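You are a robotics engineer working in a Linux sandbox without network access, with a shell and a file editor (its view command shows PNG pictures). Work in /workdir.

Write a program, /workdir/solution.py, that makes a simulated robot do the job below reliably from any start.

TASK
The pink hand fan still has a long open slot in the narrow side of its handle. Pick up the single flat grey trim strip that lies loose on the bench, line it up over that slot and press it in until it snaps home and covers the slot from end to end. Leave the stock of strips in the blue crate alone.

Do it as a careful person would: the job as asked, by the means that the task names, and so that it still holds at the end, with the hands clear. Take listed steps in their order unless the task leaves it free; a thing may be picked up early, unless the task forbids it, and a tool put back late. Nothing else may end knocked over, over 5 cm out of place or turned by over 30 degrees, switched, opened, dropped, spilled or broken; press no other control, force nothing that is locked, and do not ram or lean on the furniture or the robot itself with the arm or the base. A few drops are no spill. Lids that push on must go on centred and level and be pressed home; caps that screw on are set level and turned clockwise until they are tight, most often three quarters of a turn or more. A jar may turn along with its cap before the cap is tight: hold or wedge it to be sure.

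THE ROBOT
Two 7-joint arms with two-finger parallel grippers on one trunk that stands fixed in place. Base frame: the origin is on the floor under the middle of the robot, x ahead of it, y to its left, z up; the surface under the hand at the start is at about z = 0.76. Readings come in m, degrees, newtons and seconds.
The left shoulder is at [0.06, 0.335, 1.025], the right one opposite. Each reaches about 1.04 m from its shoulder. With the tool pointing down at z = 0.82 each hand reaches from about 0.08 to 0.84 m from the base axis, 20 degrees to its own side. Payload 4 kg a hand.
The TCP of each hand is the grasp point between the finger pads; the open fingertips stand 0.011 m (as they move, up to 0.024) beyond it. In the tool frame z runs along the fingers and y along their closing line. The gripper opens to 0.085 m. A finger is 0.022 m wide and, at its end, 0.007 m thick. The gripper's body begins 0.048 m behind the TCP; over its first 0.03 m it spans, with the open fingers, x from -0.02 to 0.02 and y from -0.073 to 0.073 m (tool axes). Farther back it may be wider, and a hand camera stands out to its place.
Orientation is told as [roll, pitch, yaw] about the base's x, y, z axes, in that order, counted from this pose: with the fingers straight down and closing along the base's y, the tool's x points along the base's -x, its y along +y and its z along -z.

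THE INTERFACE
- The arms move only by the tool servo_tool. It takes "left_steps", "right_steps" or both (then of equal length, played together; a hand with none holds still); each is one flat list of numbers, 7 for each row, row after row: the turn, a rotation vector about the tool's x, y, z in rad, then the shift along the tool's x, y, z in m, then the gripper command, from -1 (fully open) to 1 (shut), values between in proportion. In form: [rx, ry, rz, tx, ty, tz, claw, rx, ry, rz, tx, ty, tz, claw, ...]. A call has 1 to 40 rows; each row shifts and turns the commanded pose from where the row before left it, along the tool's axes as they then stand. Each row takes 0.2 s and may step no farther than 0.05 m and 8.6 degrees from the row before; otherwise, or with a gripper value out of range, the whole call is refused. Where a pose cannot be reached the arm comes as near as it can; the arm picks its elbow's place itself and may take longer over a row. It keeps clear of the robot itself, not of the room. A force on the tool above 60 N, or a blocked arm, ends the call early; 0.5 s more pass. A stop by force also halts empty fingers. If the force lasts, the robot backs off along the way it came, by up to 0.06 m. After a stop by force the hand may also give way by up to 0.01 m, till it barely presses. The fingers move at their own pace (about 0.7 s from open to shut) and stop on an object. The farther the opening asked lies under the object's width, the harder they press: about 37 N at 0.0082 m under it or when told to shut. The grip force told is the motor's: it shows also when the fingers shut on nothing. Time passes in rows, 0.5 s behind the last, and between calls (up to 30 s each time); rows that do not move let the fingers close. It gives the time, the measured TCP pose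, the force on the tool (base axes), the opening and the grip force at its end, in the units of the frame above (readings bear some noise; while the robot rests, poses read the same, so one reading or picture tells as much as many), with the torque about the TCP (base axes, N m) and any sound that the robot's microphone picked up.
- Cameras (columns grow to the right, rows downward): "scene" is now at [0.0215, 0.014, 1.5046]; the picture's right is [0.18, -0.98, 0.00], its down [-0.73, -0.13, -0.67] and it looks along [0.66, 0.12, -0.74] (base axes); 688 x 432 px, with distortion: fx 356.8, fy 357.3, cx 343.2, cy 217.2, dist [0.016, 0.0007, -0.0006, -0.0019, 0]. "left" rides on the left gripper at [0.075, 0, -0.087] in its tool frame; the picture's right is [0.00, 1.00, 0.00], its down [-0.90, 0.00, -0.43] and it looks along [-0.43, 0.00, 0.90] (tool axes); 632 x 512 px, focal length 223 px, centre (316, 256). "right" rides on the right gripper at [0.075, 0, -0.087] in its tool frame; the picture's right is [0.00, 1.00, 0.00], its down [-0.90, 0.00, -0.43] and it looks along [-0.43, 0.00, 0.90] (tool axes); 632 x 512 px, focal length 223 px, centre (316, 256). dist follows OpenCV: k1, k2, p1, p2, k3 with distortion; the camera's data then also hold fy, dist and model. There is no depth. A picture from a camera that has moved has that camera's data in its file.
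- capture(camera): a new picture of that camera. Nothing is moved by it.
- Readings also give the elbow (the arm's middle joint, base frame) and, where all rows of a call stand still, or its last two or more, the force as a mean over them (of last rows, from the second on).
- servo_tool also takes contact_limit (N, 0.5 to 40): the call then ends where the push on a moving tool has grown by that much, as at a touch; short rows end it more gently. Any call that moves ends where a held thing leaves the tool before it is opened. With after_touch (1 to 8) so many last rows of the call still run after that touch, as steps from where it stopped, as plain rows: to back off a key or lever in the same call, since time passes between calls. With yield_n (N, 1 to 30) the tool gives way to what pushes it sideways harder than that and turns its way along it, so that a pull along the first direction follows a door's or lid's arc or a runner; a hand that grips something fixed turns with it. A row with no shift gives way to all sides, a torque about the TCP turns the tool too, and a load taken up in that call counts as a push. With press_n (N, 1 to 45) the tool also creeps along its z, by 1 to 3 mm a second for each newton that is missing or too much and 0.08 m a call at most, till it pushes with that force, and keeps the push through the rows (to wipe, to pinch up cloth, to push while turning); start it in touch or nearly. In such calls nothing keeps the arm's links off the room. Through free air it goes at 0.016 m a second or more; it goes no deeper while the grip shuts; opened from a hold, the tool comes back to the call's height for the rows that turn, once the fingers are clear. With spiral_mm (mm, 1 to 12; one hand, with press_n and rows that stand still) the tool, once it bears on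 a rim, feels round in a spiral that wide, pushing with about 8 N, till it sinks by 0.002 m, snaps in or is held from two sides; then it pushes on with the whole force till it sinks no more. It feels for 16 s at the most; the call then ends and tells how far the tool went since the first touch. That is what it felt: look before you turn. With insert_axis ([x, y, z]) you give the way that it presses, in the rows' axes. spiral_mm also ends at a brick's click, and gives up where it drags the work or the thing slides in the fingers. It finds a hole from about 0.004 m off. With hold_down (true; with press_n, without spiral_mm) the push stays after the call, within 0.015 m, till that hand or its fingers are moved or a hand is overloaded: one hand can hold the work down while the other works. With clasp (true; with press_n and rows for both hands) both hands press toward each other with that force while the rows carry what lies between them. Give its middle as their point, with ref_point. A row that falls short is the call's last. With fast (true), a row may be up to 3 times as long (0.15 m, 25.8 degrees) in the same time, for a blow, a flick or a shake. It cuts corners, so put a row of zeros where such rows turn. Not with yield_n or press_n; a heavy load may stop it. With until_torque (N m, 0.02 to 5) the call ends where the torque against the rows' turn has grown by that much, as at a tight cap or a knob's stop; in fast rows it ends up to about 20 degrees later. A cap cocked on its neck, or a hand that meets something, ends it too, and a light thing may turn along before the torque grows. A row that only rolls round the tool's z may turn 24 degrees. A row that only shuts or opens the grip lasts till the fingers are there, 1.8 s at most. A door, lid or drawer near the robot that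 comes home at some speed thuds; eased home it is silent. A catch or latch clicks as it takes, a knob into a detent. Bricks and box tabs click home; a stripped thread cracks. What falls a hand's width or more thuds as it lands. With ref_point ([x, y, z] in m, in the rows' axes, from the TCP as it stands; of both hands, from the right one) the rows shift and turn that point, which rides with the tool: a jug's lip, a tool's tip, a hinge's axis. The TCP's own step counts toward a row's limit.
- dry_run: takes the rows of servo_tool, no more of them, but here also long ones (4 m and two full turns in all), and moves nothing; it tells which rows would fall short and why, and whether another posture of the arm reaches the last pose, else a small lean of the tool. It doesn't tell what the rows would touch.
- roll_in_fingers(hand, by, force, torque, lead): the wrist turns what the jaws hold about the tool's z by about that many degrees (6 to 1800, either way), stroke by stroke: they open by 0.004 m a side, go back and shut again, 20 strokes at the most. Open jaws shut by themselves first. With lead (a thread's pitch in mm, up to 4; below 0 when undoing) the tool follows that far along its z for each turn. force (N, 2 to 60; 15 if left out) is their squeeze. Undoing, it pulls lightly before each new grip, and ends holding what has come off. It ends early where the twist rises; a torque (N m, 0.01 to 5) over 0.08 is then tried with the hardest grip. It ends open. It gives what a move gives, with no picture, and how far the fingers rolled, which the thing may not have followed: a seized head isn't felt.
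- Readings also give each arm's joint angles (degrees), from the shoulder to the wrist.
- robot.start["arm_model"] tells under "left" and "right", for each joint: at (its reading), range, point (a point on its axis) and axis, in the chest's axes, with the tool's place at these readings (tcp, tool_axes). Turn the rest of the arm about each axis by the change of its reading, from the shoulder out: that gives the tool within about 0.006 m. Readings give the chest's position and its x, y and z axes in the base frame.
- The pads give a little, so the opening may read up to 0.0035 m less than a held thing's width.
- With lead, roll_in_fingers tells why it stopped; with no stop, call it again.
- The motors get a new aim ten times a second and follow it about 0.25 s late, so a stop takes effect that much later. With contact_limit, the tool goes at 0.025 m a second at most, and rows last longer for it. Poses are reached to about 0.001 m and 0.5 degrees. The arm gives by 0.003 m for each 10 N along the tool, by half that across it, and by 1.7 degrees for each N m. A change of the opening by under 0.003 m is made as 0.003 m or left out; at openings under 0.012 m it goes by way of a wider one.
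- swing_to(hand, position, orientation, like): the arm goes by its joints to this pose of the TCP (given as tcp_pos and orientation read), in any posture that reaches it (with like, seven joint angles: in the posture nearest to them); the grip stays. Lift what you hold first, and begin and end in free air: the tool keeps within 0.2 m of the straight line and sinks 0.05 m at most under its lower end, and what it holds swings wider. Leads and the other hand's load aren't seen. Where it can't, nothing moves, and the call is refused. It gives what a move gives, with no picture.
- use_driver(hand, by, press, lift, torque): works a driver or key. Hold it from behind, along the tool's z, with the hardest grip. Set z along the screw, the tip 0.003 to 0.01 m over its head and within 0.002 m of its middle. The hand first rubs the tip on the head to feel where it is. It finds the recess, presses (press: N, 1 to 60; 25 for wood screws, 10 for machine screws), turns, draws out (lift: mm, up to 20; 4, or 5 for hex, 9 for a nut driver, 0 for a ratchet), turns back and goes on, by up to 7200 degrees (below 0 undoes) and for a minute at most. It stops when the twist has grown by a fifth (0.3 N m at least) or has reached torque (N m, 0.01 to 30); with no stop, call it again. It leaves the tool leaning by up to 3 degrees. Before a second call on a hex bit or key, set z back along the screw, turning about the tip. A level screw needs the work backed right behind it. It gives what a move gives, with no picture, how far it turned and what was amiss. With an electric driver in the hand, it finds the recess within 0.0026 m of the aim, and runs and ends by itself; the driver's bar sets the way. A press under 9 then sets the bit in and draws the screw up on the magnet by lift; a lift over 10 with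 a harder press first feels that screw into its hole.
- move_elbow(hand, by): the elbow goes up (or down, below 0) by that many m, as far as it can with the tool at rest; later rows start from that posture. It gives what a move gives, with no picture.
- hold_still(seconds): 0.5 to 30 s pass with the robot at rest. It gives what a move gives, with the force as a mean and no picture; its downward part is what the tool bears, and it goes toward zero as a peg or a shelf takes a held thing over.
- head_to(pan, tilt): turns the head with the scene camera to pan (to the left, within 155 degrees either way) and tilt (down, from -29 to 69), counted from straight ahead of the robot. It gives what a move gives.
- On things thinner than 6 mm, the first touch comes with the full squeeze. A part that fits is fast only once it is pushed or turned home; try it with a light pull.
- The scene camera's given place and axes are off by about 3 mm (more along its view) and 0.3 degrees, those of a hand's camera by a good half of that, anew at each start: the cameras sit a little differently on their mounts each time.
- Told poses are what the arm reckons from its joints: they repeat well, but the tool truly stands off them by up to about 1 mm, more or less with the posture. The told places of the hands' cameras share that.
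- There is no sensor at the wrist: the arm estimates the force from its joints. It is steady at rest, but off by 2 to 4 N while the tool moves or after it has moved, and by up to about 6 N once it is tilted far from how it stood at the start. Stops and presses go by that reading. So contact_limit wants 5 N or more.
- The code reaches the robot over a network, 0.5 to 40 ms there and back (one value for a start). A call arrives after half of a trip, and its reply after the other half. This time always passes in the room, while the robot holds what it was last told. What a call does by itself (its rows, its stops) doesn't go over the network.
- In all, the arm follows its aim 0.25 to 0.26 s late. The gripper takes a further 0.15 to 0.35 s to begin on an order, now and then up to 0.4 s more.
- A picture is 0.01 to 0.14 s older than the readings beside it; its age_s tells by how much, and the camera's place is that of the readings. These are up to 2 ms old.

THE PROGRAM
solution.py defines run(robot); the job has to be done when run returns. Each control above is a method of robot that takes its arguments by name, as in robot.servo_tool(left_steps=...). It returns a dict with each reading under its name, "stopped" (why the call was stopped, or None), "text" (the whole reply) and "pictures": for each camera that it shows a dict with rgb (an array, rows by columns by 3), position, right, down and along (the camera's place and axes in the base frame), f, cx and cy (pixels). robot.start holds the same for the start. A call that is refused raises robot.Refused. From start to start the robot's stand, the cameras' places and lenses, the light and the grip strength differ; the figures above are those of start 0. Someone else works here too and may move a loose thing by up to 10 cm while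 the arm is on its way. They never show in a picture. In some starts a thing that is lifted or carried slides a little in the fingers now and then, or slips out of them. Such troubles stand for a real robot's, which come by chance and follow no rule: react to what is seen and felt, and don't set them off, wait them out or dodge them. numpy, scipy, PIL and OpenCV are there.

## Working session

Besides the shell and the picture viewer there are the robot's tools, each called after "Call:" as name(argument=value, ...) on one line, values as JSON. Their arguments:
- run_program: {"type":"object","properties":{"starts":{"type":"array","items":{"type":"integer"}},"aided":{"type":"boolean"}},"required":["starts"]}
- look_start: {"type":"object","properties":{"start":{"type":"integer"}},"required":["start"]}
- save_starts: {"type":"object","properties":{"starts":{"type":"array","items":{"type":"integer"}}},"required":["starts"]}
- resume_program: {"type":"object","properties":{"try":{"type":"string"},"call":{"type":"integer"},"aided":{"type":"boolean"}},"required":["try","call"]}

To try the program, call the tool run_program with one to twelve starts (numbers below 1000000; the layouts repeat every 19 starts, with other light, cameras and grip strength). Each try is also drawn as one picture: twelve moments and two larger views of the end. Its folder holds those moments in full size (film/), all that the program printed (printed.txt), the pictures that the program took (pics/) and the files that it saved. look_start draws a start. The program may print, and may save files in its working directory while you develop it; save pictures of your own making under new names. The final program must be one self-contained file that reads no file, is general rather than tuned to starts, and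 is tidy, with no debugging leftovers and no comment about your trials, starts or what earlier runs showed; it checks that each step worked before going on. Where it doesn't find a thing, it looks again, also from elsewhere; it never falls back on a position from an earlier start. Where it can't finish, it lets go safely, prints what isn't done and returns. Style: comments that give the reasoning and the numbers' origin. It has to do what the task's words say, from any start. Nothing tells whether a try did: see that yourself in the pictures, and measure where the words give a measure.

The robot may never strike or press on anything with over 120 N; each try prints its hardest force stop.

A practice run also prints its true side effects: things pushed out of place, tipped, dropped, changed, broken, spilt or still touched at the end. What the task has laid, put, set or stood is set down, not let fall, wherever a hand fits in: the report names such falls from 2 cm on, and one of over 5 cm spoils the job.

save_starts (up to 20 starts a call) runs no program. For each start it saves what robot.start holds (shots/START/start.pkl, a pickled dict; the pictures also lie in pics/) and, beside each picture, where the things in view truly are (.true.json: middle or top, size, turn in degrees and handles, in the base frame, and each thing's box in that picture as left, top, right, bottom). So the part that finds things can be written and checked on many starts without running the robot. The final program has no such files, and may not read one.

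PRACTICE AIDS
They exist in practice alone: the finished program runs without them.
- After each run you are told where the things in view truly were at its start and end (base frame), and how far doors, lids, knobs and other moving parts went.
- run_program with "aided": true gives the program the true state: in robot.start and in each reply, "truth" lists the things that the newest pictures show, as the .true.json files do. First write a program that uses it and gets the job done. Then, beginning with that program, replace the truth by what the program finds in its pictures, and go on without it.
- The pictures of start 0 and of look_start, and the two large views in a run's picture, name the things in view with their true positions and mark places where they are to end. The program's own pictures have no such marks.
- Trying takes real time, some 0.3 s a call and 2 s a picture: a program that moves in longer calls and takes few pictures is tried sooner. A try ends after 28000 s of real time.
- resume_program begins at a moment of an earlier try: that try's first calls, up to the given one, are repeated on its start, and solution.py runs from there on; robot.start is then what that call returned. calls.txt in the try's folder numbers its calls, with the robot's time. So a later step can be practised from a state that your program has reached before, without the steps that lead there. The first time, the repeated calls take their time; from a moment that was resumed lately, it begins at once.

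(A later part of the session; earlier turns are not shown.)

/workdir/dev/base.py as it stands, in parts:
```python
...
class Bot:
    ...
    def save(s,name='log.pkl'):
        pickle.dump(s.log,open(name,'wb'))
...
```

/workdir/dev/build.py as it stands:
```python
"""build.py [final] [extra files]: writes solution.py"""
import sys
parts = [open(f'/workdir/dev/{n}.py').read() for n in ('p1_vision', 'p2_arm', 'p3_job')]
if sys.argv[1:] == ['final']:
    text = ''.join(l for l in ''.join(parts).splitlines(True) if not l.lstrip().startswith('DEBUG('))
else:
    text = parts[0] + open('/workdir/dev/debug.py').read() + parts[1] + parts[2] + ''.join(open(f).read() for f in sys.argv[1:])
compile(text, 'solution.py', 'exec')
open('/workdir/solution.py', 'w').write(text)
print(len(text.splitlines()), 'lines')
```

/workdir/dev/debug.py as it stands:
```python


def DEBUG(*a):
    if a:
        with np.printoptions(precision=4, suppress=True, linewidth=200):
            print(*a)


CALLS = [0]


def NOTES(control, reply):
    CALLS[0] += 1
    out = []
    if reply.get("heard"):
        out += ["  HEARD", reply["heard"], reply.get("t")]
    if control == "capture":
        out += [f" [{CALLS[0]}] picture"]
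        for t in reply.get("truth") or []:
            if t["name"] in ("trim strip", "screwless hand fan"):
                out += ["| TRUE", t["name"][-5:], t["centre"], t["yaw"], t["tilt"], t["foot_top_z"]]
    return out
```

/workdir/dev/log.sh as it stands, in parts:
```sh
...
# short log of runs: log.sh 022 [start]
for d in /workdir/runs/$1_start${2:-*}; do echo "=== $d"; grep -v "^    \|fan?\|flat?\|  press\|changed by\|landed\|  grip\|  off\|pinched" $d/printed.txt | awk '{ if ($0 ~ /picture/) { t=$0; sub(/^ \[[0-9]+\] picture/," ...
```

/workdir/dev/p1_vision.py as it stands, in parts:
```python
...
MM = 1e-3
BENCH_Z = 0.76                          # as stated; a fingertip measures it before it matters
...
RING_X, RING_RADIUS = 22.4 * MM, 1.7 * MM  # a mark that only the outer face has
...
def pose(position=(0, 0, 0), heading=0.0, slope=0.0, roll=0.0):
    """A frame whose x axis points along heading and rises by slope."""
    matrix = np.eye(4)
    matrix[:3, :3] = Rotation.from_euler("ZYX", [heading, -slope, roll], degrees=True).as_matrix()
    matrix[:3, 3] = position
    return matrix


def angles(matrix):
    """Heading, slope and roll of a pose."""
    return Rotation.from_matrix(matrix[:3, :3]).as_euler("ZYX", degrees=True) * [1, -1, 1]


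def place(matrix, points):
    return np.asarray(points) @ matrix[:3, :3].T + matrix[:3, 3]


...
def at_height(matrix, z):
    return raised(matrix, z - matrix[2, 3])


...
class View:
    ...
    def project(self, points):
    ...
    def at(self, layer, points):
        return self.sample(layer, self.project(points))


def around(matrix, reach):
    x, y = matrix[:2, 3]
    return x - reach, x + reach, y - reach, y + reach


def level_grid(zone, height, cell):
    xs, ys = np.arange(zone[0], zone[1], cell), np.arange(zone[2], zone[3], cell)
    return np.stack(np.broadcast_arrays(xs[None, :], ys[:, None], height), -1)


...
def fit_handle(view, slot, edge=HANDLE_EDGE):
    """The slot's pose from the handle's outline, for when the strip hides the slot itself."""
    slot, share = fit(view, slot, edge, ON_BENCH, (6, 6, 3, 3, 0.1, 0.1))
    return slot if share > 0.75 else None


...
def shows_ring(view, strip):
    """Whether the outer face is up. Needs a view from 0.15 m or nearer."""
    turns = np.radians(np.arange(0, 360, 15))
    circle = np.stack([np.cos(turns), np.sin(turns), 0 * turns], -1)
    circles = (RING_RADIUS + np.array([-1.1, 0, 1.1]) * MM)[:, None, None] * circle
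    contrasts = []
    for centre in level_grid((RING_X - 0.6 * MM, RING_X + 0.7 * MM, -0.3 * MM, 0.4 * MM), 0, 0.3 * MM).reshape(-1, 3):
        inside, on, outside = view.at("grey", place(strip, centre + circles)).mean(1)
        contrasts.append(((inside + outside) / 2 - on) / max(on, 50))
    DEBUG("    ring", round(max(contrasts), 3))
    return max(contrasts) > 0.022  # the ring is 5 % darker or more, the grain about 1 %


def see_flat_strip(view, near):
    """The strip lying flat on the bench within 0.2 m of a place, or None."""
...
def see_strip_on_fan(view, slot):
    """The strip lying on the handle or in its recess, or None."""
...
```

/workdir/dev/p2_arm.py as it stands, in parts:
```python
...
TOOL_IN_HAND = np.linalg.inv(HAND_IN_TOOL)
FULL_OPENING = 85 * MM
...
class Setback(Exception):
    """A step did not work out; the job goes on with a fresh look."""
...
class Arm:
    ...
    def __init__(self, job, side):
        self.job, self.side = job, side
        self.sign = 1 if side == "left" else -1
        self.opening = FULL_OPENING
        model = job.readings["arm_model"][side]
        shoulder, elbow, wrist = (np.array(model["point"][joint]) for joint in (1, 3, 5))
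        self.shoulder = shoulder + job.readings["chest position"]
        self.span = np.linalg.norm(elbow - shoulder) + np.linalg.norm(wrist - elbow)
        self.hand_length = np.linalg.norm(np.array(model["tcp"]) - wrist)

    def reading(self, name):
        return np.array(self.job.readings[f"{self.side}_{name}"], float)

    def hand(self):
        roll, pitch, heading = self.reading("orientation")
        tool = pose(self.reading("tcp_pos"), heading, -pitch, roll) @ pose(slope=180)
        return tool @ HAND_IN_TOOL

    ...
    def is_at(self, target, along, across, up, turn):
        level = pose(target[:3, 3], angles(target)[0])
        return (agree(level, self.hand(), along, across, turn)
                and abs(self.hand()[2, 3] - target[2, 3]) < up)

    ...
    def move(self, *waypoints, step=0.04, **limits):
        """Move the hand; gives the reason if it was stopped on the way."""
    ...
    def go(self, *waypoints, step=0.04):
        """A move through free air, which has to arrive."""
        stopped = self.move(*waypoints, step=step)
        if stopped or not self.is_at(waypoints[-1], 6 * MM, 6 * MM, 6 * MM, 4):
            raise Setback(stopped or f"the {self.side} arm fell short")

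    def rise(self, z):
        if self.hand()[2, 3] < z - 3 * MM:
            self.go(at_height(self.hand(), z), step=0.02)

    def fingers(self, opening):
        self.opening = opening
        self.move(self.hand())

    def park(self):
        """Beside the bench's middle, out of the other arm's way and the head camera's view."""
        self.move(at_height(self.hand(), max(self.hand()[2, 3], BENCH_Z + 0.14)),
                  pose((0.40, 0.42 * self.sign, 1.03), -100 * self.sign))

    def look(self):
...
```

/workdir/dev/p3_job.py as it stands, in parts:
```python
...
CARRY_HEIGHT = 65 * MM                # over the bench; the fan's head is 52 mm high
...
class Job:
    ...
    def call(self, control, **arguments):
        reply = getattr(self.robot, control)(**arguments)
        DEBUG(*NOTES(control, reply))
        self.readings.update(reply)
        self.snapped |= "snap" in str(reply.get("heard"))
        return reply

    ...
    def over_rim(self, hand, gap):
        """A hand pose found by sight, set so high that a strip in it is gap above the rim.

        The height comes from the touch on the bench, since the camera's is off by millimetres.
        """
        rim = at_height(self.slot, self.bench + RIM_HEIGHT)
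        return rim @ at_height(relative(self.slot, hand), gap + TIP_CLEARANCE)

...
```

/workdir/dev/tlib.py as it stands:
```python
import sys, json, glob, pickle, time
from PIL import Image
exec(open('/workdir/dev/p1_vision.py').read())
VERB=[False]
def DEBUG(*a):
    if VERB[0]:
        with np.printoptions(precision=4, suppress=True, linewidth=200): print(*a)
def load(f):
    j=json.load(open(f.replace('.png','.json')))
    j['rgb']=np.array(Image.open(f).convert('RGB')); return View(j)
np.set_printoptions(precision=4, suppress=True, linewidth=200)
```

```bash
cd /workdir && cat > dev/t_ring2.py <<'E'
exec(open('dev/tlib.py').read())
import re
def rings(view,strip,red):
    turns = np.radians(np.arange(0, 360, 15))
    circle = np.stack([np.cos(turns), np.sin(turns), 0 * turns], -1)
    circles = (RING_RADIUS + np.array([-1.1, 0, 1.1]) * MM)[:, None, None] * circle
    cs = []
    for centre in level_grid((RING_X - 0.6 * MM, RING_X + 0.7 * MM, -0.6 * MM, 0.7 * MM), 0, 0.3 * MM).reshape(-1, 3):
        inside, on, outside = view.at("grey", place(strip, centre + circles))
        cs.append(red(inside,on,outside))
    return max(cs)
R=[lambda i,o,u: ((i+u)/2-o).mean()/max(o.mean(),50), lambda i,o,u: np.median((i+u)/2-o)/max(o.mean(),50), lambda i,o,u: np.median(np.minimum(i,u)-o)/max(o.mean(),50)]
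tiles=[]
for d in sorted(glob.glob('runs/02[1-9]_start*')):
    txt=open(d+'/printed.txt').read().splitlines()
    pics=[p for p in sorted(glob.glob(d+'/pics/*.png')) if not p.split('/')[-1].startswith('000')]
    lines=[(i,l) for i,l in enumerate(txt) if '] picture' in l]
    if len(pics)!=len(lines): continue
    for p,(i,l) in zip(pics,lines):
        m=re.search(r'd fan \[(.*?)\] (\S+) .*strip \[(.*?)\] (\S+) (\S+)',l)
        nxt=[]
        for k in txt[i+1:]:
            if '] picture' in k: break
            nxt.append(k)
        if not m or not any('ring ' in k for k in nxt): continue
        fan=np.array(eval(m[1])); fy=float(m[2]); st=np.array(eval(m[3]))
        v=load(p)
        if st[2]>0.79:
            slot=fit_handle(v,pose(fan,fy)@pose((-0.0115,0,0.8024-fan[2]),slope=3.2)); s=see_strip_on_fan(v,slot)
        else: s=see_flat_strip(v,pose(st))
        print(p[5:],m[5],st[2],np.round([rings(v,s,r) for r in R],3))
        P=np.stack(np.broadcast_arrays(np.arange(10,44,0.15)[None,:]*MM,np.arange(8,-8,-0.15)[:,None]*MM,0),-1)
        px=v.project(place(s,P)).astype(np.float32)
        tiles.append(cv2.remap(v.picture['rgb'],px[...,0],px[...,1],cv2.INTER_CUBIC))
while len(tiles)%5: tiles.append(tiles[0]*0)
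Image.fromarray(np.vstack([np.hstack(tiles[i:i+5]) for i in range(0,len(tiles),5)])).save('pics/rings.png')
E
python3 dev/t_ring2.py
```

```text
021_start0/pics/017_left.png 0 0.761 [0.106 0.108 0.087]
021_start0/pics/054_left.png 5 0.803 [0.11  0.112 0.098]
021_start0/pics/105_left.png 3 0.804 [0.117 0.115 0.105]
021_start1/pics/017_left.png 0 0.761 [0.122 0.125 0.11 ]
021_start1/pics/058_left.png 5 0.803 [0.122 0.121 0.097]
021_start2/pics/016_left.png 0 0.761 [0.086 0.085 0.072]
021_start3/pics/016_left.png 0 0.761 [0.102 0.1   0.085]
021_start5/pics/016_left.png 0 0.761 [0.046 0.045 0.031]
021_start7/pics/016_left.png 0 0.761 [0.127 0.124 0.12 ]
022_start0/pics/016_left.png 0 0.761 [0.109 0.111 0.085]
022_start0/pics/055_left.png 180 0.761 [ 0.003  0.004 -0.011]
022_start0/pics/062_left.png 180 0.761 [0.005 0.005 0.002]
022_start1/pics/016_left.png 0 0.761 [0.11  0.11  0.096]
022_start1/pics/055_left.png 180 0.761 [ 0.007  0.008 -0.01 ]
022_start1/pics/062_left.png 180 0.761 [ 0.001  0.003 -0.004]
022_start1/pics/087_left.png 0 0.761 [0.117 0.12  0.113]
022_start2/pics/016_left.png 0 0.761 [0.092 0.09  0.077]
022_start2/pics/055_left.png 180 0.761 [0.02  0.021 0.016]
022_start2/pics/062_left.png 180 0.761 [ 0.001  0.003 -0.009]
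022_start4/pics/017_left.png 0 0.761 [0.076 0.078 0.063]
022_start4/pics/039_left.png 180 0.761 [-0.001  0.004 -0.018]
022_start4/pics/064_left.png 0 0.761 [0.077 0.078 0.061]
022_start4/pics/115_left.png 3 0.804 [0.077 0.074 0.054]
022_start5/pics/016_left.png 0 0.761 [0.053 0.056 0.042]
022_start5/pics/055_left.png 0 0.761 [0.057 0.055 0.042]
022_start6/pics/016_left.png 0 0.761 [0.106 0.109 0.094]
022_start6/pics/041_left.png 180 0.761 [ 0.008  0.007 -0.019]
```

View /workdir/pics/rings.png

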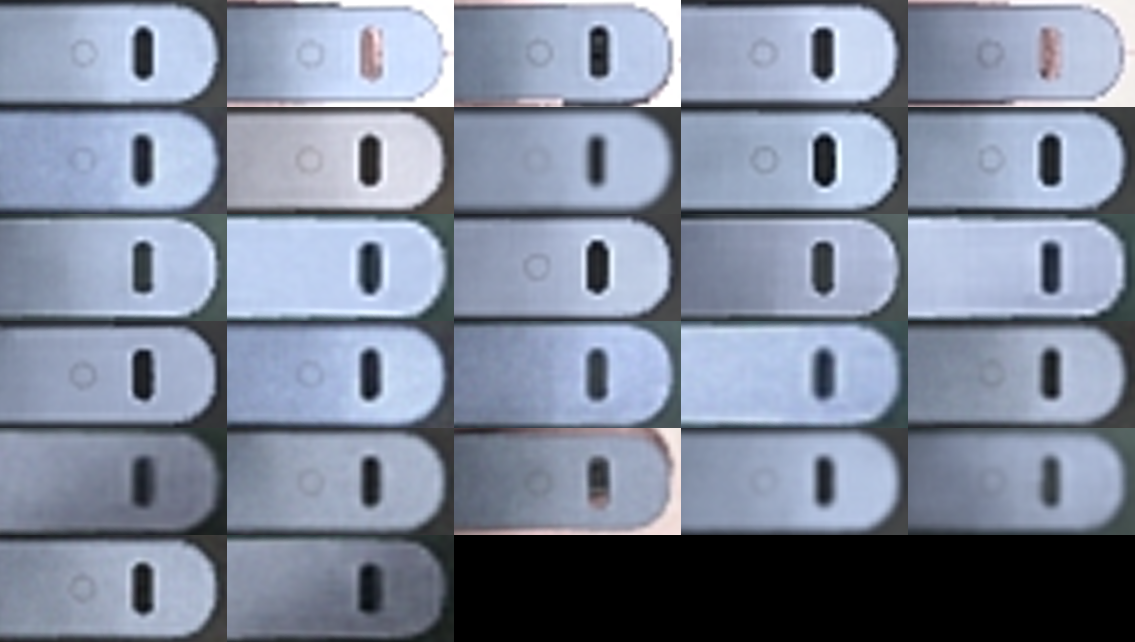

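```bash
cd /workdir && sed -i 's|^R=\[.*|R=[lambda i,o,u,w=w: (w*i+(1-w)*u-o).mean()/max(o.mean(),50) for w in (0.5,0.3,0.15,0.0)]|' dev/t_ring2.py && python3 dev/t_ring2.py | sort -k2,2n -k4 | awk '{print}'
```

```text
021_start5/pics/016_left.png 0 0.761 [0.046 0.046 0.045 0.045]
022_start5/pics/016_left.png 0 0.761 [0.053 0.05  0.049 0.047]
022_start5/pics/055_left.png 0 0.761 [0.057 0.052 0.048 0.045]
022_start4/pics/017_left.png 0 0.761 [0.076 0.076 0.076 0.077]
022_start4/pics/064_left.png 0 0.761 [0.077 0.077 0.077 0.078]
021_start2/pics/016_left.png 0 0.761 [0.086 0.082 0.079 0.076]
022_start2/pics/016_left.png 0 0.761 [0.092 0.088 0.085 0.082]
021_start3/pics/016_left.png 0 0.761 [0.102 0.098 0.095 0.093]
021_start0/pics/017_left.png 0 0.761 [0.106 0.102 0.1   0.097]
022_start6/pics/016_left.png 0 0.761 [0.106 0.107 0.108 0.108]
022_start0/pics/016_left.png 0 0.761 [0.109 0.104 0.1   0.097]
022_start1/pics/016_left.png 0 0.761 [0.11  0.109 0.108 0.108]
022_start1/pics/087_left.png 0 0.761 [0.117 0.119 0.12  0.122]
021_start1/pics/017_left.png 0 0.761 [0.122 0.116 0.112 0.108]
021_start7/pics/016_left.png 0 0.761 [0.127 0.126 0.126 0.126]
022_start4/pics/115_left.png 3 0.804 [0.077 0.078 0.079 0.08 ]
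021_start0/pics/105_left.png 3 0.804 [0.117 0.112 0.108 0.104]
021_start0/pics/054_left.png 5 0.803 [0.11  0.105 0.1   0.096]
021_start1/pics/058_left.png 5 0.803 [0.122 0.12  0.119 0.118]
022_start0/pics/055_left.png 180 0.761 [ 0.003 -0.    -0.003 -0.004]
022_start4/pics/039_left.png 180 0.761 [-0.001  0.002  0.004  0.007]
022_start1/pics/062_left.png 180 0.761 [0.001 0.002 0.003 0.005]
022_start2/pics/062_left.png 180 0.761 [0.001 0.003 0.003 0.006]
022_start0/pics/062_left.png 180 0.761 [0.005 0.003 0.003 0.002]
022_start1/pics/055_left.png 180 0.761 [0.007 0.009 0.011 0.013]
022_start6/pics/041_left.png 180 0.761 [0.008 0.006 0.005 0.004]
022_start2/pics/055_left.png 180 0.761 [0.02  0.02  0.021 0.021]
```

```bash
cd /workdir && python3 - <<'E'
def sub(f,a,b):
    s=open(f).read(); assert s.count(a)==1,(f,a,s.count(a)); open(f,'w').write(s.replace(a,b))
V,A,J='dev/p1_vision.py','dev/p2_arm.py','dev/p3_job.py'
sub(V,'''    for centre in level_grid((RING_X - 0.6 * MM, RING_X + 0.7 * MM, -0.3 * MM, 0.4 * MM), 0, 0.3 * MM).reshape(-1, 3):
''','''    for centre in level_grid(around(pose((RING_X, 0, 0)), 0.6 * MM), 0, 0.3 * MM).reshape(-1, 3):
''')
sub(V,'''> 0.022  # the ring is 5 % darker or more, the grain about 1 %''','''> 0.03  # even blurred, the ring is 4 % darker; grain makes up to 2 %''')
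sub(A,'''        if stopped or not self.is_at(waypoints[-1], 6 * MM, 6 * MM, 6 * MM, 4):
            raise Setback(stopped or f"the {self.side} arm fell short")
''','''        if stopped:
            raise Setback(stopped)
        if not self.is_at(waypoints[-1], 6 * MM, 6 * MM, 6 * MM, 4):
            self.park()
            raise Setback(f"the {self.side} arm fell short")
''')
sub(A,'''        self.move(at_height(self.hand(), max(self.hand()[2, 3], BENCH_Z + 0.14)),
                  pose((0.40, 0.42 * self.sign, 1.03), -100 * self.sign))
''','''        rest = pose((0.40, 0.42 * self.sign, 1.03), -100 * self.sign)
        self.move(at_height(self.hand(), max(self.hand()[2, 3], BENCH_Z + 0.14)), rest)
        if not self.is_at(rest, 0.02, 0.02, 0.02, 10) and self.hand()[2, 3] > BENCH_Z + 0.12:
            # A joint has run into its limit: unwind the arm to the posture it began in.
            self.job.call("swing_to", hand=self.side, position=list((rest @ TOOL_IN_HAND)[:3, 3]),
                          orientation=[0, 0, angles(rest)[0]], like=self.first_posture)
''')
sub(A,'''        self.opening = FULL_OPENING
        model''','''        self.opening = FULL_OPENING
        self.first_posture = list(self.reading("joint angles"))
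        model''')
E
cat > dev/x_drop.py <<'E'


# dev only: the first seating drops the strip on purpose, to try the recoveries
_seat = Job.seat
def seat(self):
    if getattr(self, "dropped", False):
        return _seat(self)
    self.dropped = True
    rng = np.random.default_rng()
    x, y, gap, yaw, roll = SCENARIO(rng)
    print("DROP", np.round([x, y, gap, yaw, roll], 1))
    arm = self.arm
    target = self.over_rim(self.slot @ pose((x * MM, y * MM, 0), yaw, 0, roll) @ np.linalg.inv(self.grip), gap * MM)
    arm.rise(max(self.bench + CARRY_HEIGHT, target[2, 3]))
    arm.go(at_height(target, max(self.bench + CARRY_HEIGHT, target[2, 3])), target, step=0.02)
    arm.fingers(30 * MM)
    arm.fingers(30 * MM)
    raise Setback("dropped on purpose")
Job.seat = seat
def SCENARIO(rng):
    return rng.uniform(-15, 15), rng.choice([-1, 1]) * rng.uniform(12, 24), rng.uniform(6, 22), rng.normal(0, 4), 0
E
cat >> dev/debug.py <<'E'


# dev only: the log goes to a file, so that the reply stays short
_LOG = open("log.txt", "w")
_print = print
def print(*a):
    _print(*a, file=_LOG, flush=True)
    if isinstance(a[0], str) and a[0][:4] in ("Look", "Done", "Not ", "The ", "DROP", "swin", "rake", "lay "):
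        _print(*a)
E
sed -i 's|\$d/printed.txt|$(ls $d/log.txt $d/*/log.txt $d/printed.txt 2>/dev/null \| head -1)|' dev/log.sh; cat dev/log.sh; python3 dev/build.py dev/x_drop.py; ls runs/022_start4 runs/020_start1
```

```text
#!/bin/bash
# short log of runs: log.sh 022 [start]
for d in /workdir/runs/$1_start${2:-*}; do echo "=== $d"; grep -v "^    \|fan?\|flat?\|  press\|changed by\|landed\|  grip\|  off\|pinched" $(ls $d/log.txt $d/*/log.txt $d/printed.txt 2>/dev/null | head -1) | awk '{ if ($0 ~ /picture/) { t=$0; sub(/^ \[[0-9]+\] picture/,"",t); if (t!=last && t ~ /strip/) print; last=t } else print }' | cut -c1-${W:-175}; done
1005 lines
runs/020_start1:
calls.txt
film
film.png
pics
printed.txt
solution.py

runs/022_start4:
calls.txt
film
film.png
pics
printed.txt
solution.py
```

Call:
run_program(starts=[0,2,6,8,9,10], aided=true)

```text
start 0: the program ran to its end; ended at 154 s after 88 calls; force stops 0; side effects: none; picture: runs/023_start0/film.png
truly, at the start (base frame, m): screwless hand fan middle [0.813, -0.079, 0.783], turned -18.0 degrees; trim strip middle [0.72, 0.05, 0.761], turned -90.0 degrees; charging cable middle [0.814, -0.17, 0.763]; red work block middle [0.85, -0.3, 0.775], turned -88.0 degrees
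truly, at the end (base frame, m): screwless hand fan middle [0.813, -0.079, 0.783], turned -18.0 degrees
truly, parts that move: fan head turns from 0 (shut) to 80 (open) degrees: 0 at the start, 0 to 0 on the way, 0 at the end; fan button slides from 0 (shut) to 1 (open) mm: -0 at the start, -0 to -0 on the way, -0 at the end; driver bit turns from 0 (shut) to 360 (open) degrees: -0 at the start, -0 to -0 on the way, -0 at the end
DROP [-14.9  14.7  14.1   1.9   0. ]
Looking again: dropped on purpose
lay down False [0.59   0.09   0.7696]
Done: the strip has snapped home and covers the slot.

start 2: the program ran to its end; ended at 181 s after 105 calls; force stops 0; side effects: none; picture: runs/023_start2/film.png
truly, at the start (base frame, m): screwless hand fan middle [0.763, -0.079, 0.783], turned -18.0 degrees; charging cable middle [0.764, -0.17, 0.763]; trim strip middle [0.67, 0.05, 0.761], turned -90.0 degrees; red work block middle [0.8, -0.3, 0.775], turned -88.0 degrees; fan head middle [0.847, -0.106, 0.788], turned to 0.0 degrees (shut 0.0, open 80.0); charging plug middle [0.86, -0.171, 0.765], turned -91.0 degrees; driver bit middle [0.703, -0.511, 0.777], turned to -0.0 degrees (shut 0.0, open 360.0)
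truly, at the end (base frame, m): screwless hand fan middle [0.782, -0.042, 0.783], turned -39.0 degrees; driver bit middle [0.703, -0.511, 0.777], turned to -0.0 degrees (shut 0.0, open 360.0)
truly, parts that move: fan head turns from 0 (shut) to 80 (open) degrees: 0 at the start, 0 to 0.2 on the way, 0.1 at the end; driver bit turns from 0 (shut) to 360 (open) degrees: -0 at the start, -0 to -0 on the way, -0 at the end; fan button slides from 0 (shut) to 1 (open) mm: -0 at the start, -0 to -0 on the way, -0 at the end
DROP [ 12.6 -13.9   9.4   7.6   0. ]
Looking again: dropped on purpose
swing -21.0
lay down True [0.53   0.09   0.7701]
Done: the strip has snapped home and covers the slot.

start 6: the program ran to its end; ended at 186 s after 113 calls; force stops 0; side effects: none; picture: runs/023_start6/film.png
truly, at the start (base frame, m): screwless hand fan middle [0.813, -0.079, 0.783], turned -18.0 degrees; trim strip middle [0.72, 0.05, 0.761], turned -90.0 degrees; charging cable middle [0.814, -0.17, 0.763]
truly, at the end (base frame, m): screwless hand fan middle [0.813, -0.078, 0.783], turned -18.0 degrees
truly, parts that move: fan head turns from 0 (shut) to 80 (open) degrees: 0 at the start, 0 to 0 on the way, 0 at the end; fan button slides from 0 (shut) to 1 (open) mm: -0 at the start, -0 to -0 on the way, -0 at the end; driver bit turns from 0 (shut) to 360 (open) degrees: -0 at the start, -0 to -0 on the way, -0 at the end
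DROP [-10.3  17.4   9.8   3.8   0. ]
Looking again: stopped in row 3 (left hand): the held thing left the tool; the commanded pose is now the measured one
lay down True [0.61   0.13   0.7703]
Looking again: stopped in row 12 (left hand): the held thing left the tool; the commanded pose is now the measured one
Looking again: stopped in row 2 (left hand): the held thing left the tool; the commanded pose is now the measured one
Done: the strip has snapped home and covers the slot.

start 8: the program ran to its end; ended at 124 s after 75 calls; force stops 0; side effects: none; picture: runs/023_start8/film.png
truly, at the start (base frame, m): screwless hand fan middle [0.763, -0.079, 0.783], turned -18.0 degrees; trim strip middle [0.67, 0.05, 0.761], turned -90.0 degrees
truly, at the end (base frame, m): screwless hand fan middle [0.757, -0.116, 0.783], turned 3.0 degrees; driver bit middle [0.703, -0.511, 0.777], turned to -0.0 degrees (shut 0.0, open 360.0); small screw middle [0.708, -0.357, 0.761], turned 30.0 degrees
truly, parts that move: driver bit turns from 0 (shut) to 360 (open) degrees: -0 at the start, -0 to -0 on the way, -0 at the end; fan head turns from 0 (shut) to 80 (open) degrees: 0 at the start, 0 to 0.7 on the way, 0.7 at the end; fan button slides from 0 (shut) to 1 (open) mm: -0 at the start, -0 to -0 on the way, -0 at the end
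DROP [ 8.4 15.7 18.5  1.8  0. ]
Looking again: dropped on purpose
swing 21.0
Done: the strip has snapped home and covers the slot.

start 9: the program ran to its end; ended at 180 s after 108 calls; force stops 0; side effects: none; picture: runs/023_start9/film.png
truly, at the start (base frame, m): screwless hand fan middle [0.813, -0.079, 0.783], turned -18.0 degrees; trim strip middle [0.72, 0.05, 0.761], turned -90.0 degrees; charging cable middle [0.814, -0.17, 0.763]; red work block middle [0.85, -0.3, 0.775], turned -88.0 degrees
truly, at the end (base frame, m): screwless hand fan middle [0.813, -0.079, 0.783], turned -18.0 degrees
truly, parts that move: fan head turns from 0 (shut) to 80 (open) degrees: 0 at the start, 0 to 0.1 on the way, 0.1 at the end; fan button slides from 0 (shut) to 1 (open) mm: -0 at the start, -0 to -0 on the way, -0 at the end; driver bit turns from 0 (shut) to 360 (open) degrees: -0 at the start, -0 to -0 on the way, -0 at the end
DROP [  0.3 -14.7  15.2   1.9   0. ]
Looking again: stopped in row 3 (left hand): the held thing left the tool; the commanded pose is now the measured one
Looking again: stopped in row 4 (left hand): the held thing left the tool; the commanded pose is now the measured one
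lay down True [0.59   0.09   0.7696]
Done: the strip has snapped home and covers the slot.

start 10: the program ran to its end; ended at 155 s after 85 calls; force stops 0; side effects: none; picture: runs/023_start10/film.png
truly, at the start (base frame, m): screwless hand fan middle [0.713, -0.079, 0.783], turned -18.0 degrees; trim strip middle [0.62, 0.05, 0.761], turned -90.0 degrees
truly, at the end (base frame, m): screwless hand fan middle [0.713, -0.079, 0.783], turned -18.0 degrees; driver bit middle [0.653, -0.511, 0.777], turned to -0.0 degrees (shut 0.0, open 360.0); small screw middle [0.658, -0.357, 0.761], turned 30.0 degrees
truly, parts that move: driver bit turns from 0 (shut) to 360 (open) degrees: -0 at the start, -0 to -0 on the way, -0 at the end; fan head turns from 0 (shut) to 80 (open) degrees: 0 at the start, 0 to 0 on the way, 0 at the end; fan button slides from 0 (shut) to 1 (open) mm: -0 at the start, -0 to -0 on the way, -0 at the end
DROP [ -9.1 -22.5  12.9   5.9   0. ]
Looking again: dropped on purpose
lay down False [0.49   0.09   0.7694]
Done: the strip has snapped home and covers the slot.
```

```bash
cd /workdir && ls runs/023_start6 && cat runs/023_start6/log.txt | grep -v "fan?\|flat?\|  press\|^    fit\|cutout" | cut -c1-200
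```

```text
calls.txt
film
film.png
log.txt
pics
printed.txt
solution.py
 [4] picture | TRUE d fan [0.813, -0.079, 0.783] -18.0 3 [0.76, 0.806]
 [6] picture | TRUE d fan [0.813, -0.079, 0.783] -18.0 3 [0.76, 0.806] | TRUE strip [0.72, 0.05, 0.761] -90.0 0 [0.76, 0.762]
 [9] picture | TRUE d fan [0.813, -0.079, 0.783] -18.0 3 [0.76, 0.806] | TRUE strip [0.72, 0.05, 0.761] -90.0 0 [0.76, 0.762]
found flat [0.7215 0.0487 0.7585] [-89.7937  -0.0065   0.0113] slot [ 0.8039 -0.076   0.7991] [-17.8699   3.2025  -0.0515]
hold left [-0. 32.  0.]
 [11] picture | TRUE d fan [0.813, -0.079, 0.783] -18.0 3 [0.76, 0.806] | TRUE strip [0.72, 0.05, 0.761] -90.0 0 [0.76, 0.762]
 [14] picture | TRUE d fan [0.813, -0.079, 0.783] -18.0 3 [0.76, 0.806] | TRUE strip [0.72, 0.05, 0.761] -90.0 0 [0.76, 0.762]
    ring 0.094
  stopped: stopped in row 14 (left hand): the force on the tool changed by as much as was asked; the commanded  [0.72   0.0494 0.7604]
  stopped: stopped in row 5 (left hand): the force on the tool changed by as much as was asked; the commanded p [0.72   0.0495 0.7604]
  pinched 0.0144 18.0 bench 0.7604060926848982
DROP [-10.3  17.4   9.8   3.8   0. ]
  stopped: stopped in row 3 (left hand): the held thing left the tool; the commanded pose is now the measured o [0.7197 0.0488 0.8153]
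Looking again: stopped in row 3 (left hand): the held thing left the tool; the commanded pose is now the measured one
 [24] picture | TRUE d fan [0.813, -0.079, 0.783] -18.0 3 [0.76, 0.806] | TRUE strip [0.726, 0.05, 0.761] -91.0 180 [0.76, 0.762]
 [26] picture | TRUE d fan [0.813, -0.079, 0.783] -18.0 3 [0.76, 0.806] | TRUE strip [0.726, 0.05, 0.761] -91.0 180 [0.76, 0.762]
found flat [0.7281 0.0488 0.7587] [-90.4359  -0.0121   0.0146] slot [ 0.8038 -0.0761  0.7988] [-17.8381   3.2001   0.0166]
hold left [-0. 32.  0.]
 [28] picture | TRUE d fan [0.813, -0.079, 0.783] -18.0 3 [0.76, 0.806] | TRUE strip [0.726, 0.05, 0.761] -91.0 180 [0.76, 0.762]
 [31] picture | TRUE d fan [0.813, -0.079, 0.783] -18.0 3 [0.76, 0.806] | TRUE strip [0.726, 0.05, 0.761] -91.0 180 [0.76, 0.762]
    ring 0.008
hold left [ 0. 50. -0.]
 [34] picture | TRUE d fan [0.813, -0.079, 0.783] -18.0 3 [0.76, 0.806] | TRUE strip [0.726, 0.05, 0.761] -91.0 180 [0.76, 0.762]
 [37] picture | TRUE d fan [0.813, -0.079, 0.783] -18.0 3 [0.76, 0.806] | TRUE strip [0.726, 0.05, 0.761] -91.0 180 [0.76, 0.762]
    ring 0.004
  stopped: stopped in row 15 (left hand): the force on the tool changed by as much as was asked; the commanded  [0.7269 0.0823 0.7603]
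  stopped: stopped in row 6 (left hand): the force on the tool changed by as much as was asked; the commanded p [0.727  0.0824 0.7603]
  pinched 0.0144 17.1 bench 0.7603467024791843
lay down True [0.61   0.13   0.7703]
 [50] picture | TRUE d fan [0.813, -0.079, 0.783] -18.0 3 [0.76, 0.806] | TRUE strip [0.594, 0.087, 0.761] 70.0 0 [0.76, 0.762]
 [52] picture | TRUE d fan [0.813, -0.079, 0.783] -18.0 3 [0.76, 0.806] | TRUE strip [0.594, 0.087, 0.761] 70.0 0 [0.76, 0.762]
found flat [0.5962 0.0866 0.7589] [69.8416  0.0004 -0.0131] slot [ 0.8039 -0.0758  0.7987] [-17.8498   3.1979   0.0196]
hold left [-0. 32.  0.]
 [54] picture | TRUE d fan [0.813, -0.079, 0.783] -18.0 3 [0.76, 0.806] | TRUE strip [0.594, 0.087, 0.761] 70.0 0 [0.76, 0.762]
 [57] picture | TRUE d fan [0.813, -0.079, 0.783] -18.0 3 [0.76, 0.806] | TRUE strip [0.594, 0.087, 0.761] 70.0 0 [0.76, 0.762]
    ring 0.125
  stopped: stopped in row 13 (left hand): the force on the tool changed by as much as was asked; the commanded  [0.5963 0.0874 0.76  ]
  stopped: stopped in row 5 (left hand): the force on the tool changed by as much as was asked; the commanded p [0.5963 0.0874 0.76  ]
  pinched 0.0144 17.4 bench 0.7600003763126462
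  stopped: stopped in row 12 (left hand): the held thing left the tool; the commanded pose is now the measured  [ 0.7042 -0.0255  0.8242]
Looking again: stopped in row 12 (left hand): the held thing left the tool; the commanded pose is now the measured one
 [68] picture | TRUE d fan [0.813, -0.079, 0.783] -18.0 3 [0.76, 0.806] | TRUE strip [0.703, -0.031, 0.761] -16.0 0 [0.76, 0.762]
 [70] picture | TRUE d fan [0.813, -0.079, 0.783] -18.0 3 [0.76, 0.806] | TRUE strip [0.703, -0.031, 0.761] -16.0 0 [0.76, 0.762]
found flat [ 0.7047 -0.0319  0.7591] [-15.5358  -0.0134   0.0008] slot [ 0.8037 -0.0757  0.7995] [-17.8101   3.2051   0.0184]
hold left [ 0. 32.  0.]
 [72] picture | TRUE d fan [0.813, -0.079, 0.783] -18.0 3 [0.76, 0.806] | TRUE strip [0.703, -0.031, 0.761] -16.0 0 [0.76, 0.762]
 [75] picture | TRUE d fan [0.813, -0.079, 0.783] -18.0 3 [0.76, 0.806] | TRUE strip [0.703, -0.031, 0.761] -16.0 0 [0.76, 0.762]
    ring 0.124
  stopped: stopped in row 12 (left hand): the force on the tool changed by as much as was asked; the commanded  [ 0.7048 -0.0322  0.7603]
  stopped: stopped in row 6 (left hand): the force on the tool changed by as much as was asked; the commanded p [ 0.7045 -0.0322  0.7603]
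  pinched 0.0144 16.6 bench 0.7603237204778932
 [84] picture | TRUE d fan [0.813, -0.079, 0.783] -18.0 3 [0.76, 0.806] | TRUE strip [0.697, -0.042, 0.827] -18.0 4 [0.823, 0.831]
  grip [0.966  1.4358 0.5007] [ 0.1673 29.9296  0.0135]
 [86] picture | TRUE d fan [0.813, -0.079, 0.783] -18.0 3 [0.76, 0.806] | TRUE strip [0.801, -0.074, 0.811] -18.0 2 [0.808, 0.814]
  grip [0.0882 1.1891 2.1672] [-0.0844 29.8802  0.0131]
  off [-1.42  0.63  4.71] 0.2
  landed [ 0.72 -0.33  0.84] 0.1
  stopped: stopped in row 2 (left hand): the held thing left the tool; the commanded pose is now the measured o [ 0.8048 -0.0755  0.8061]
Looking again: stopped in row 2 (left hand): the held thing left the tool; the commanded pose is now the measured one
 [91] picture | TRUE d fan [0.813, -0.078, 0.783] -18.0 3 [0.76, 0.806] | TRUE strip [0.802, -0.075, 0.802] -19.0 3 [0.799, 0.806]
 [93] picture | TRUE d fan [0.813, -0.078, 0.783] -18.0 3 [0.76, 0.806] | TRUE strip [0.802, -0.075, 0.802] -19.0 3 [0.799, 0.806]
found on the fan [ 0.8032 -0.0753  0.8002] [-18.2467   3.1467  -0.1101] slot [ 0.8035 -0.0751  0.7987] [-17.8103   3.2099  -0.1219]
hold left [-0. 32.  0.]
 [95] picture | TRUE d fan [0.813, -0.078, 0.783] -18.0 3 [0.76, 0.806] | TRUE strip [0.802, -0.075, 0.802] -19.0 3 [0.799, 0.806]
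 [98] picture | TRUE d fan [0.813, -0.078, 0.783] -18.0 3 [0.76, 0.806] | TRUE strip [0.802, -0.075, 0.802] -19.0 3 [0.799, 0.806]
    ring 0.104
 [100] picture | TRUE d fan [0.813, -0.078, 0.783] -18.0 3 [0.76, 0.806] | TRUE strip [0.802, -0.075, 0.802] -19.0 3 [0.799, 0.806]
  covers (array([-0.6 , -0.18,  0.2 ]), array([-0.36, -0.01, -0.01]))
  stopped: stopped in row 15 (left hand): the force on the tool changed by as much as was asked; the commanded  [ 0.8048 -0.076   0.8039]
  stopped: stopped in row 6 (left hand): the force on the tool changed by as much as was asked; the commanded p [ 0.805  -0.0763  0.804 ]
  HEARD snap 175.8
 [112] picture | TRUE d fan [0.813, -0.078, 0.783] -18.0 3 [0.76, 0.806] | TRUE strip [0.802, -0.075, 0.801] -18.0 3 [0.798, 0.805]
  covers (array([-0.35,  0.06,  0.7 ]), array([-0.1 ,  0.11, -0.02]))
Done: the strip has snapped home and covers the slot.
```

```bash
cd /workdir && cat runs/023_start9/log.txt | grep -v "fan?\|flat?\|  press\|^    fit\|cutout" | cut -c1-200
```

```text
 [4] picture | TRUE d fan [0.813, -0.079, 0.783] -18.0 3 [0.76, 0.806]
 [6] picture | TRUE d fan [0.813, -0.079, 0.783] -18.0 3 [0.76, 0.806] | TRUE strip [0.72, 0.05, 0.761] -90.0 0 [0.76, 0.762]
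 [8] picture | TRUE d fan [0.813, -0.079, 0.783] -18.0 3 [0.76, 0.806] | TRUE strip [0.72, 0.05, 0.761] -90.0 0 [0.76, 0.762]
found flat [0.7202 0.0502 0.759 ] [-90.1137   0.0046   0.0049] slot [ 0.8021 -0.0753  0.7995] [-18.0823   3.2036   0.0348]
hold left [-0. 32.  0.]
 [10] picture | TRUE d fan [0.813, -0.079, 0.783] -18.0 3 [0.76, 0.806] | TRUE strip [0.72, 0.05, 0.761] -90.0 0 [0.76, 0.762]
 [13] picture | TRUE d fan [0.813, -0.079, 0.783] -18.0 3 [0.76, 0.806] | TRUE strip [0.72, 0.05, 0.761] -90.0 0 [0.76, 0.762]
    ring 0.092
  stopped: stopped in row 15 (left hand): the force on the tool changed by as much as was asked; the commanded  [0.7199 0.0501 0.7595]
  stopped: stopped in row 6 (left hand): the force on the tool changed by as much as was asked; the commanded p [0.7198 0.0502 0.7595]
  pinched 0.0145 21.1 bench 0.7595118578149548
DROP [  0.3 -14.7  15.2   1.9   0. ]
  stopped: stopped in row 3 (left hand): the held thing left the tool; the commanded pose is now the measured o [0.72   0.0498 0.8249]
Looking again: stopped in row 3 (left hand): the held thing left the tool; the commanded pose is now the measured one
 [23] picture | TRUE d fan [0.813, -0.079, 0.783] -18.0 3 [0.76, 0.806] | TRUE strip [0.729, 0.051, 0.761] -84.0 0 [0.76, 0.762]
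 [25] picture | TRUE d fan [0.813, -0.079, 0.783] -18.0 3 [0.76, 0.806] | TRUE strip [0.729, 0.051, 0.761] -84.0 0 [0.76, 0.762]
found flat [0.7288 0.0508 0.7587] [-83.6766  -0.0007   0.0125] slot [ 0.8032 -0.0733  0.7996] [-18.0845   3.2039  -0.0374]
hold left [-0. 32.  0.]
 [27] picture | TRUE d fan [0.813, -0.079, 0.783] -18.0 3 [0.76, 0.806] | TRUE strip [0.729, 0.051, 0.761] -84.0 0 [0.76, 0.762]
 [30] picture | TRUE d fan [0.813, -0.079, 0.783] -18.0 3 [0.76, 0.806] | TRUE strip [0.729, 0.051, 0.761] -84.0 0 [0.76, 0.762]
    ring 0.091
  stopped: stopped in row 17 (left hand): the force on the tool changed by as much as was asked; the commanded  [0.7286 0.0498 0.7595]
  stopped: stopped in row 6 (left hand): the force on the tool changed by as much as was asked; the commanded p [0.7285 0.0499 0.7595]
  pinched 0.0145 21.1 bench 0.7595297249761603
  stopped: stopped in row 4 (left hand): the held thing left the tool; the commanded pose is now the measured o [ 0.7298 -0.001   0.825 ]
Looking again: stopped in row 4 (left hand): the held thing left the tool; the commanded pose is now the measured one
 [41] picture | TRUE d fan [0.813, -0.079, 0.783] -18.0 3 [0.76, 0.806] | TRUE strip [0.72, 0.014, 0.761] -76.0 180 [0.76, 0.762]
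 [43] picture | TRUE d fan [0.813, -0.079, 0.783] -18.0 3 [0.76, 0.806] | TRUE strip [0.72, 0.014, 0.761] -76.0 180 [0.76, 0.762]
found flat [0.7201 0.0147 0.7585] [-75.7621  -0.0084   0.0072] slot [ 0.8018 -0.0758  0.7995] [-18.1645   3.2     -0.037 ]
hold left [ 0. 32.  0.]
 [45] picture | TRUE d fan [0.813, -0.079, 0.783] -18.0 3 [0.76, 0.806] | TRUE strip [0.72, 0.014, 0.761] -76.0 180 [0.76, 0.762]
 [48] picture | TRUE d fan [0.813, -0.079, 0.783] -18.0 3 [0.76, 0.806] | TRUE strip [0.72, 0.014, 0.761] -76.0 180 [0.76, 0.762]
    ring 0.017
hold left [-0. 50.  0.]
 [51] picture | TRUE d fan [0.813, -0.079, 0.783] -18.0 3 [0.76, 0.806] | TRUE strip [0.72, 0.014, 0.761] -76.0 180 [0.76, 0.762]
 [54] picture | TRUE d fan [0.813, -0.079, 0.783] -18.0 3 [0.76, 0.806] | TRUE strip [0.72, 0.014, 0.761] -76.0 180 [0.76, 0.762]
    ring 0.004
  stopped: stopped in row 16 (left hand): the force on the tool changed by as much as was asked; the commanded  [0.7118 0.0481 0.7595]
  stopped: stopped in row 5 (left hand): the force on the tool changed by as much as was asked; the commanded p [0.7117 0.0482 0.7596]
  pinched 0.0145 20.5 bench 0.7595664156199737
lay down True [0.59   0.09   0.7696]
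 [67] picture | TRUE d fan [0.813, -0.079, 0.783] -18.0 3 [0.76, 0.806] | TRUE strip [0.571, 0.047, 0.761] 65.0 0 [0.76, 0.762]
 [69] picture | TRUE d fan [0.813, -0.079, 0.783] -18.0 3 [0.76, 0.806] | TRUE strip [0.571, 0.047, 0.761] 65.0 0 [0.76, 0.762]
found flat [0.571  0.0474 0.7576] [65.284   0.0414 -0.0089] slot [ 0.8024 -0.0761  0.801 ] [-18.2054   3.1998  -0.0317]
hold left [-0. 32.  0.]
 [71] picture | TRUE d fan [0.813, -0.079, 0.783] -18.0 3 [0.76, 0.806] | TRUE strip [0.571, 0.047, 0.761] 65.0 0 [0.76, 0.762]
 [74] picture | TRUE d fan [0.813, -0.079, 0.783] -18.0 3 [0.76, 0.806] | TRUE strip [0.571, 0.047, 0.761] 65.0 0 [0.76, 0.762]
    ring 0.093
  stopped: stopped in row 15 (left hand): the force on the tool changed by as much as was asked; the commanded  [0.5719 0.0476 0.7598]
  stopped: stopped in row 5 (left hand): the force on the tool changed by as much as was asked; the commanded p [0.5719 0.0476 0.7598]
  pinched 0.0145 20.6 bench 0.7598118888483347
 [83] picture | TRUE d fan [0.813, -0.079, 0.783] -18.0 3 [0.76, 0.806] | TRUE strip [0.698, -0.042, 0.827] -18.0 4 [0.823, 0.831]
  grip [ 0.84   -0.2998 -1.0428] [-0.154  30.1761 -0.0057]
 [85] picture | TRUE d fan [0.813, -0.079, 0.783] -18.0 3 [0.76, 0.806] | TRUE strip [0.802, -0.077, 0.812] -18.0 3 [0.81, 0.815]
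  grip [ 0.9574 -0.0861 -0.2525] [-0.0609 30.1649 -0.0069]
  off [ 0.41 -1.18  4.86] -0.51
  landed [ 0.15 -0.11 -0.27] -0.21
 [87] picture | TRUE d fan [0.813, -0.079, 0.783] -18.0 3 [0.76, 0.806] | TRUE strip [0.802, -0.075, 0.808] -18.0 3 [0.805, 0.81]
  grip [ 0.7899 -0.2506  0.1866] [-0.0999 30.1621 -0.0077]
  off [-1.16 -0.46 -0.26] 0.18
  landed [0.03 0.41 0.55] -0.02
  landed [ 0.23 -0.07  0.26] -0.02
 [90] picture | TRUE d fan [0.813, -0.079, 0.783] -18.0 3 [0.76, 0.806] | TRUE strip [0.803, -0.076, 0.808] -18.0 2 [0.805, 0.81]
  grip [ 0.698   0.1297 -0.2365] [-0.065  30.1712 -0.0064]
  off [ 0.37 -0.05  0.26] -0.08
 [94] picture | TRUE d fan [0.813, -0.079, 0.783] -18.0 3 [0.76, 0.806] | TRUE strip [0.803, -0.075, 0.803] -18.0 3 [0.799, 0.806]
  covers (array([0.18, 0.24, 1.35]), array([-0.1 ,  0.01, -0.04]))
  stopped: stopped in row 19 (left hand): the force on the tool changed by as much as was asked; the commanded  [ 0.8032 -0.0757  0.8031]
  stopped: stopped in row 6 (left hand): the force on the tool changed by as much as was asked; the commanded p [ 0.8032 -0.0759  0.8031]
  HEARD snap 169.9
 [107] picture | TRUE d fan [0.813, -0.079, 0.783] -18.0 3 [0.76, 0.806] | TRUE strip [0.803, -0.076, 0.801] -18.0 3 [0.798, 0.805]
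  covers (array([-0.22, -0.11,  0.68]), array([-0.26, -0.07, -0.01]))
Done: the strip has snapped home and covers the slot.
```

```bash
cd /workdir && for d in runs/01[3-9]_* runs/02[0-3]_*; do f=$(ls $d/log.txt $d/printed.txt 2>/dev/null | head -1); echo "$d: $(grep -h 'pinched\|gripped\|left the tool' $f | grep -v Looking | sed 's/.*left the tool.*/SLIP/; s/ bench.*//; s/  pinched //' | tr '\n' '|')"; done
```

```text
runs/013_start10: 
runs/013_start11: 
runs/013_start12: 
runs/013_start13: 
runs/013_start2: 
runs/013_start3: SLIP|
runs/013_start4: SLIP|
runs/013_start5: 
runs/013_start6: 
runs/013_start7: SLIP|
runs/013_start8: SLIP|
runs/013_start9: 
runs/014_start3: SLIP|
runs/015_start3: 
runs/016_start3: 
runs/017_start3: 
runs/018_start1: 
runs/019_start1: 
runs/020_start1: 
runs/021_start0: 0.0144 22.1|0.0144 19.3|0.0144 22.4|
runs/021_start1: 0.0145 30.8|0.014 24.6|
runs/021_start2: 0.0144 23.7|
runs/021_start3: 0.0143 19.7|
runs/021_start5: 0.0144 30.6|
runs/021_start7: 0.0145 33.1|SLIP|
runs/022_start0: 0.0144 21.0|0.0144 21.6|
runs/022_start1: 0.0145 30.3|0.0147 32.3|0.0145 30.5|
runs/022_start2: 0.0144 23.3|0.0144 21.1|
runs/022_start4: 0.0144 18.5|SLIP|0.0144 20.6|0.0144 18.1|0.0144 21.0|
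runs/022_start5: 0.0144 30.4|0.0144 31.0|
runs/022_start6: 0.0144 17.2|0.0144 17.8|
runs/023_start0: 0.0144 22.0|0.0144 22.6|0.0144 22.3|
runs/023_start10: 0.0143 27.6|0.0143 27.1|0.0143 27.5|
runs/023_start2: 0.0144 23.4|0.0144 23.3|0.0144 23.2|
runs/023_start6: 0.0144 18.0|SLIP|0.0144 17.1|0.0144 17.4|SLIP|0.0144 16.6|SLIP|
runs/023_start8: 0.0145 18.3|0.0145 17.7|
runs/023_start9: 0.0145 21.1|SLIP|0.0145 21.1|SLIP|0.0145 20.5|0.0145 20.6|
```

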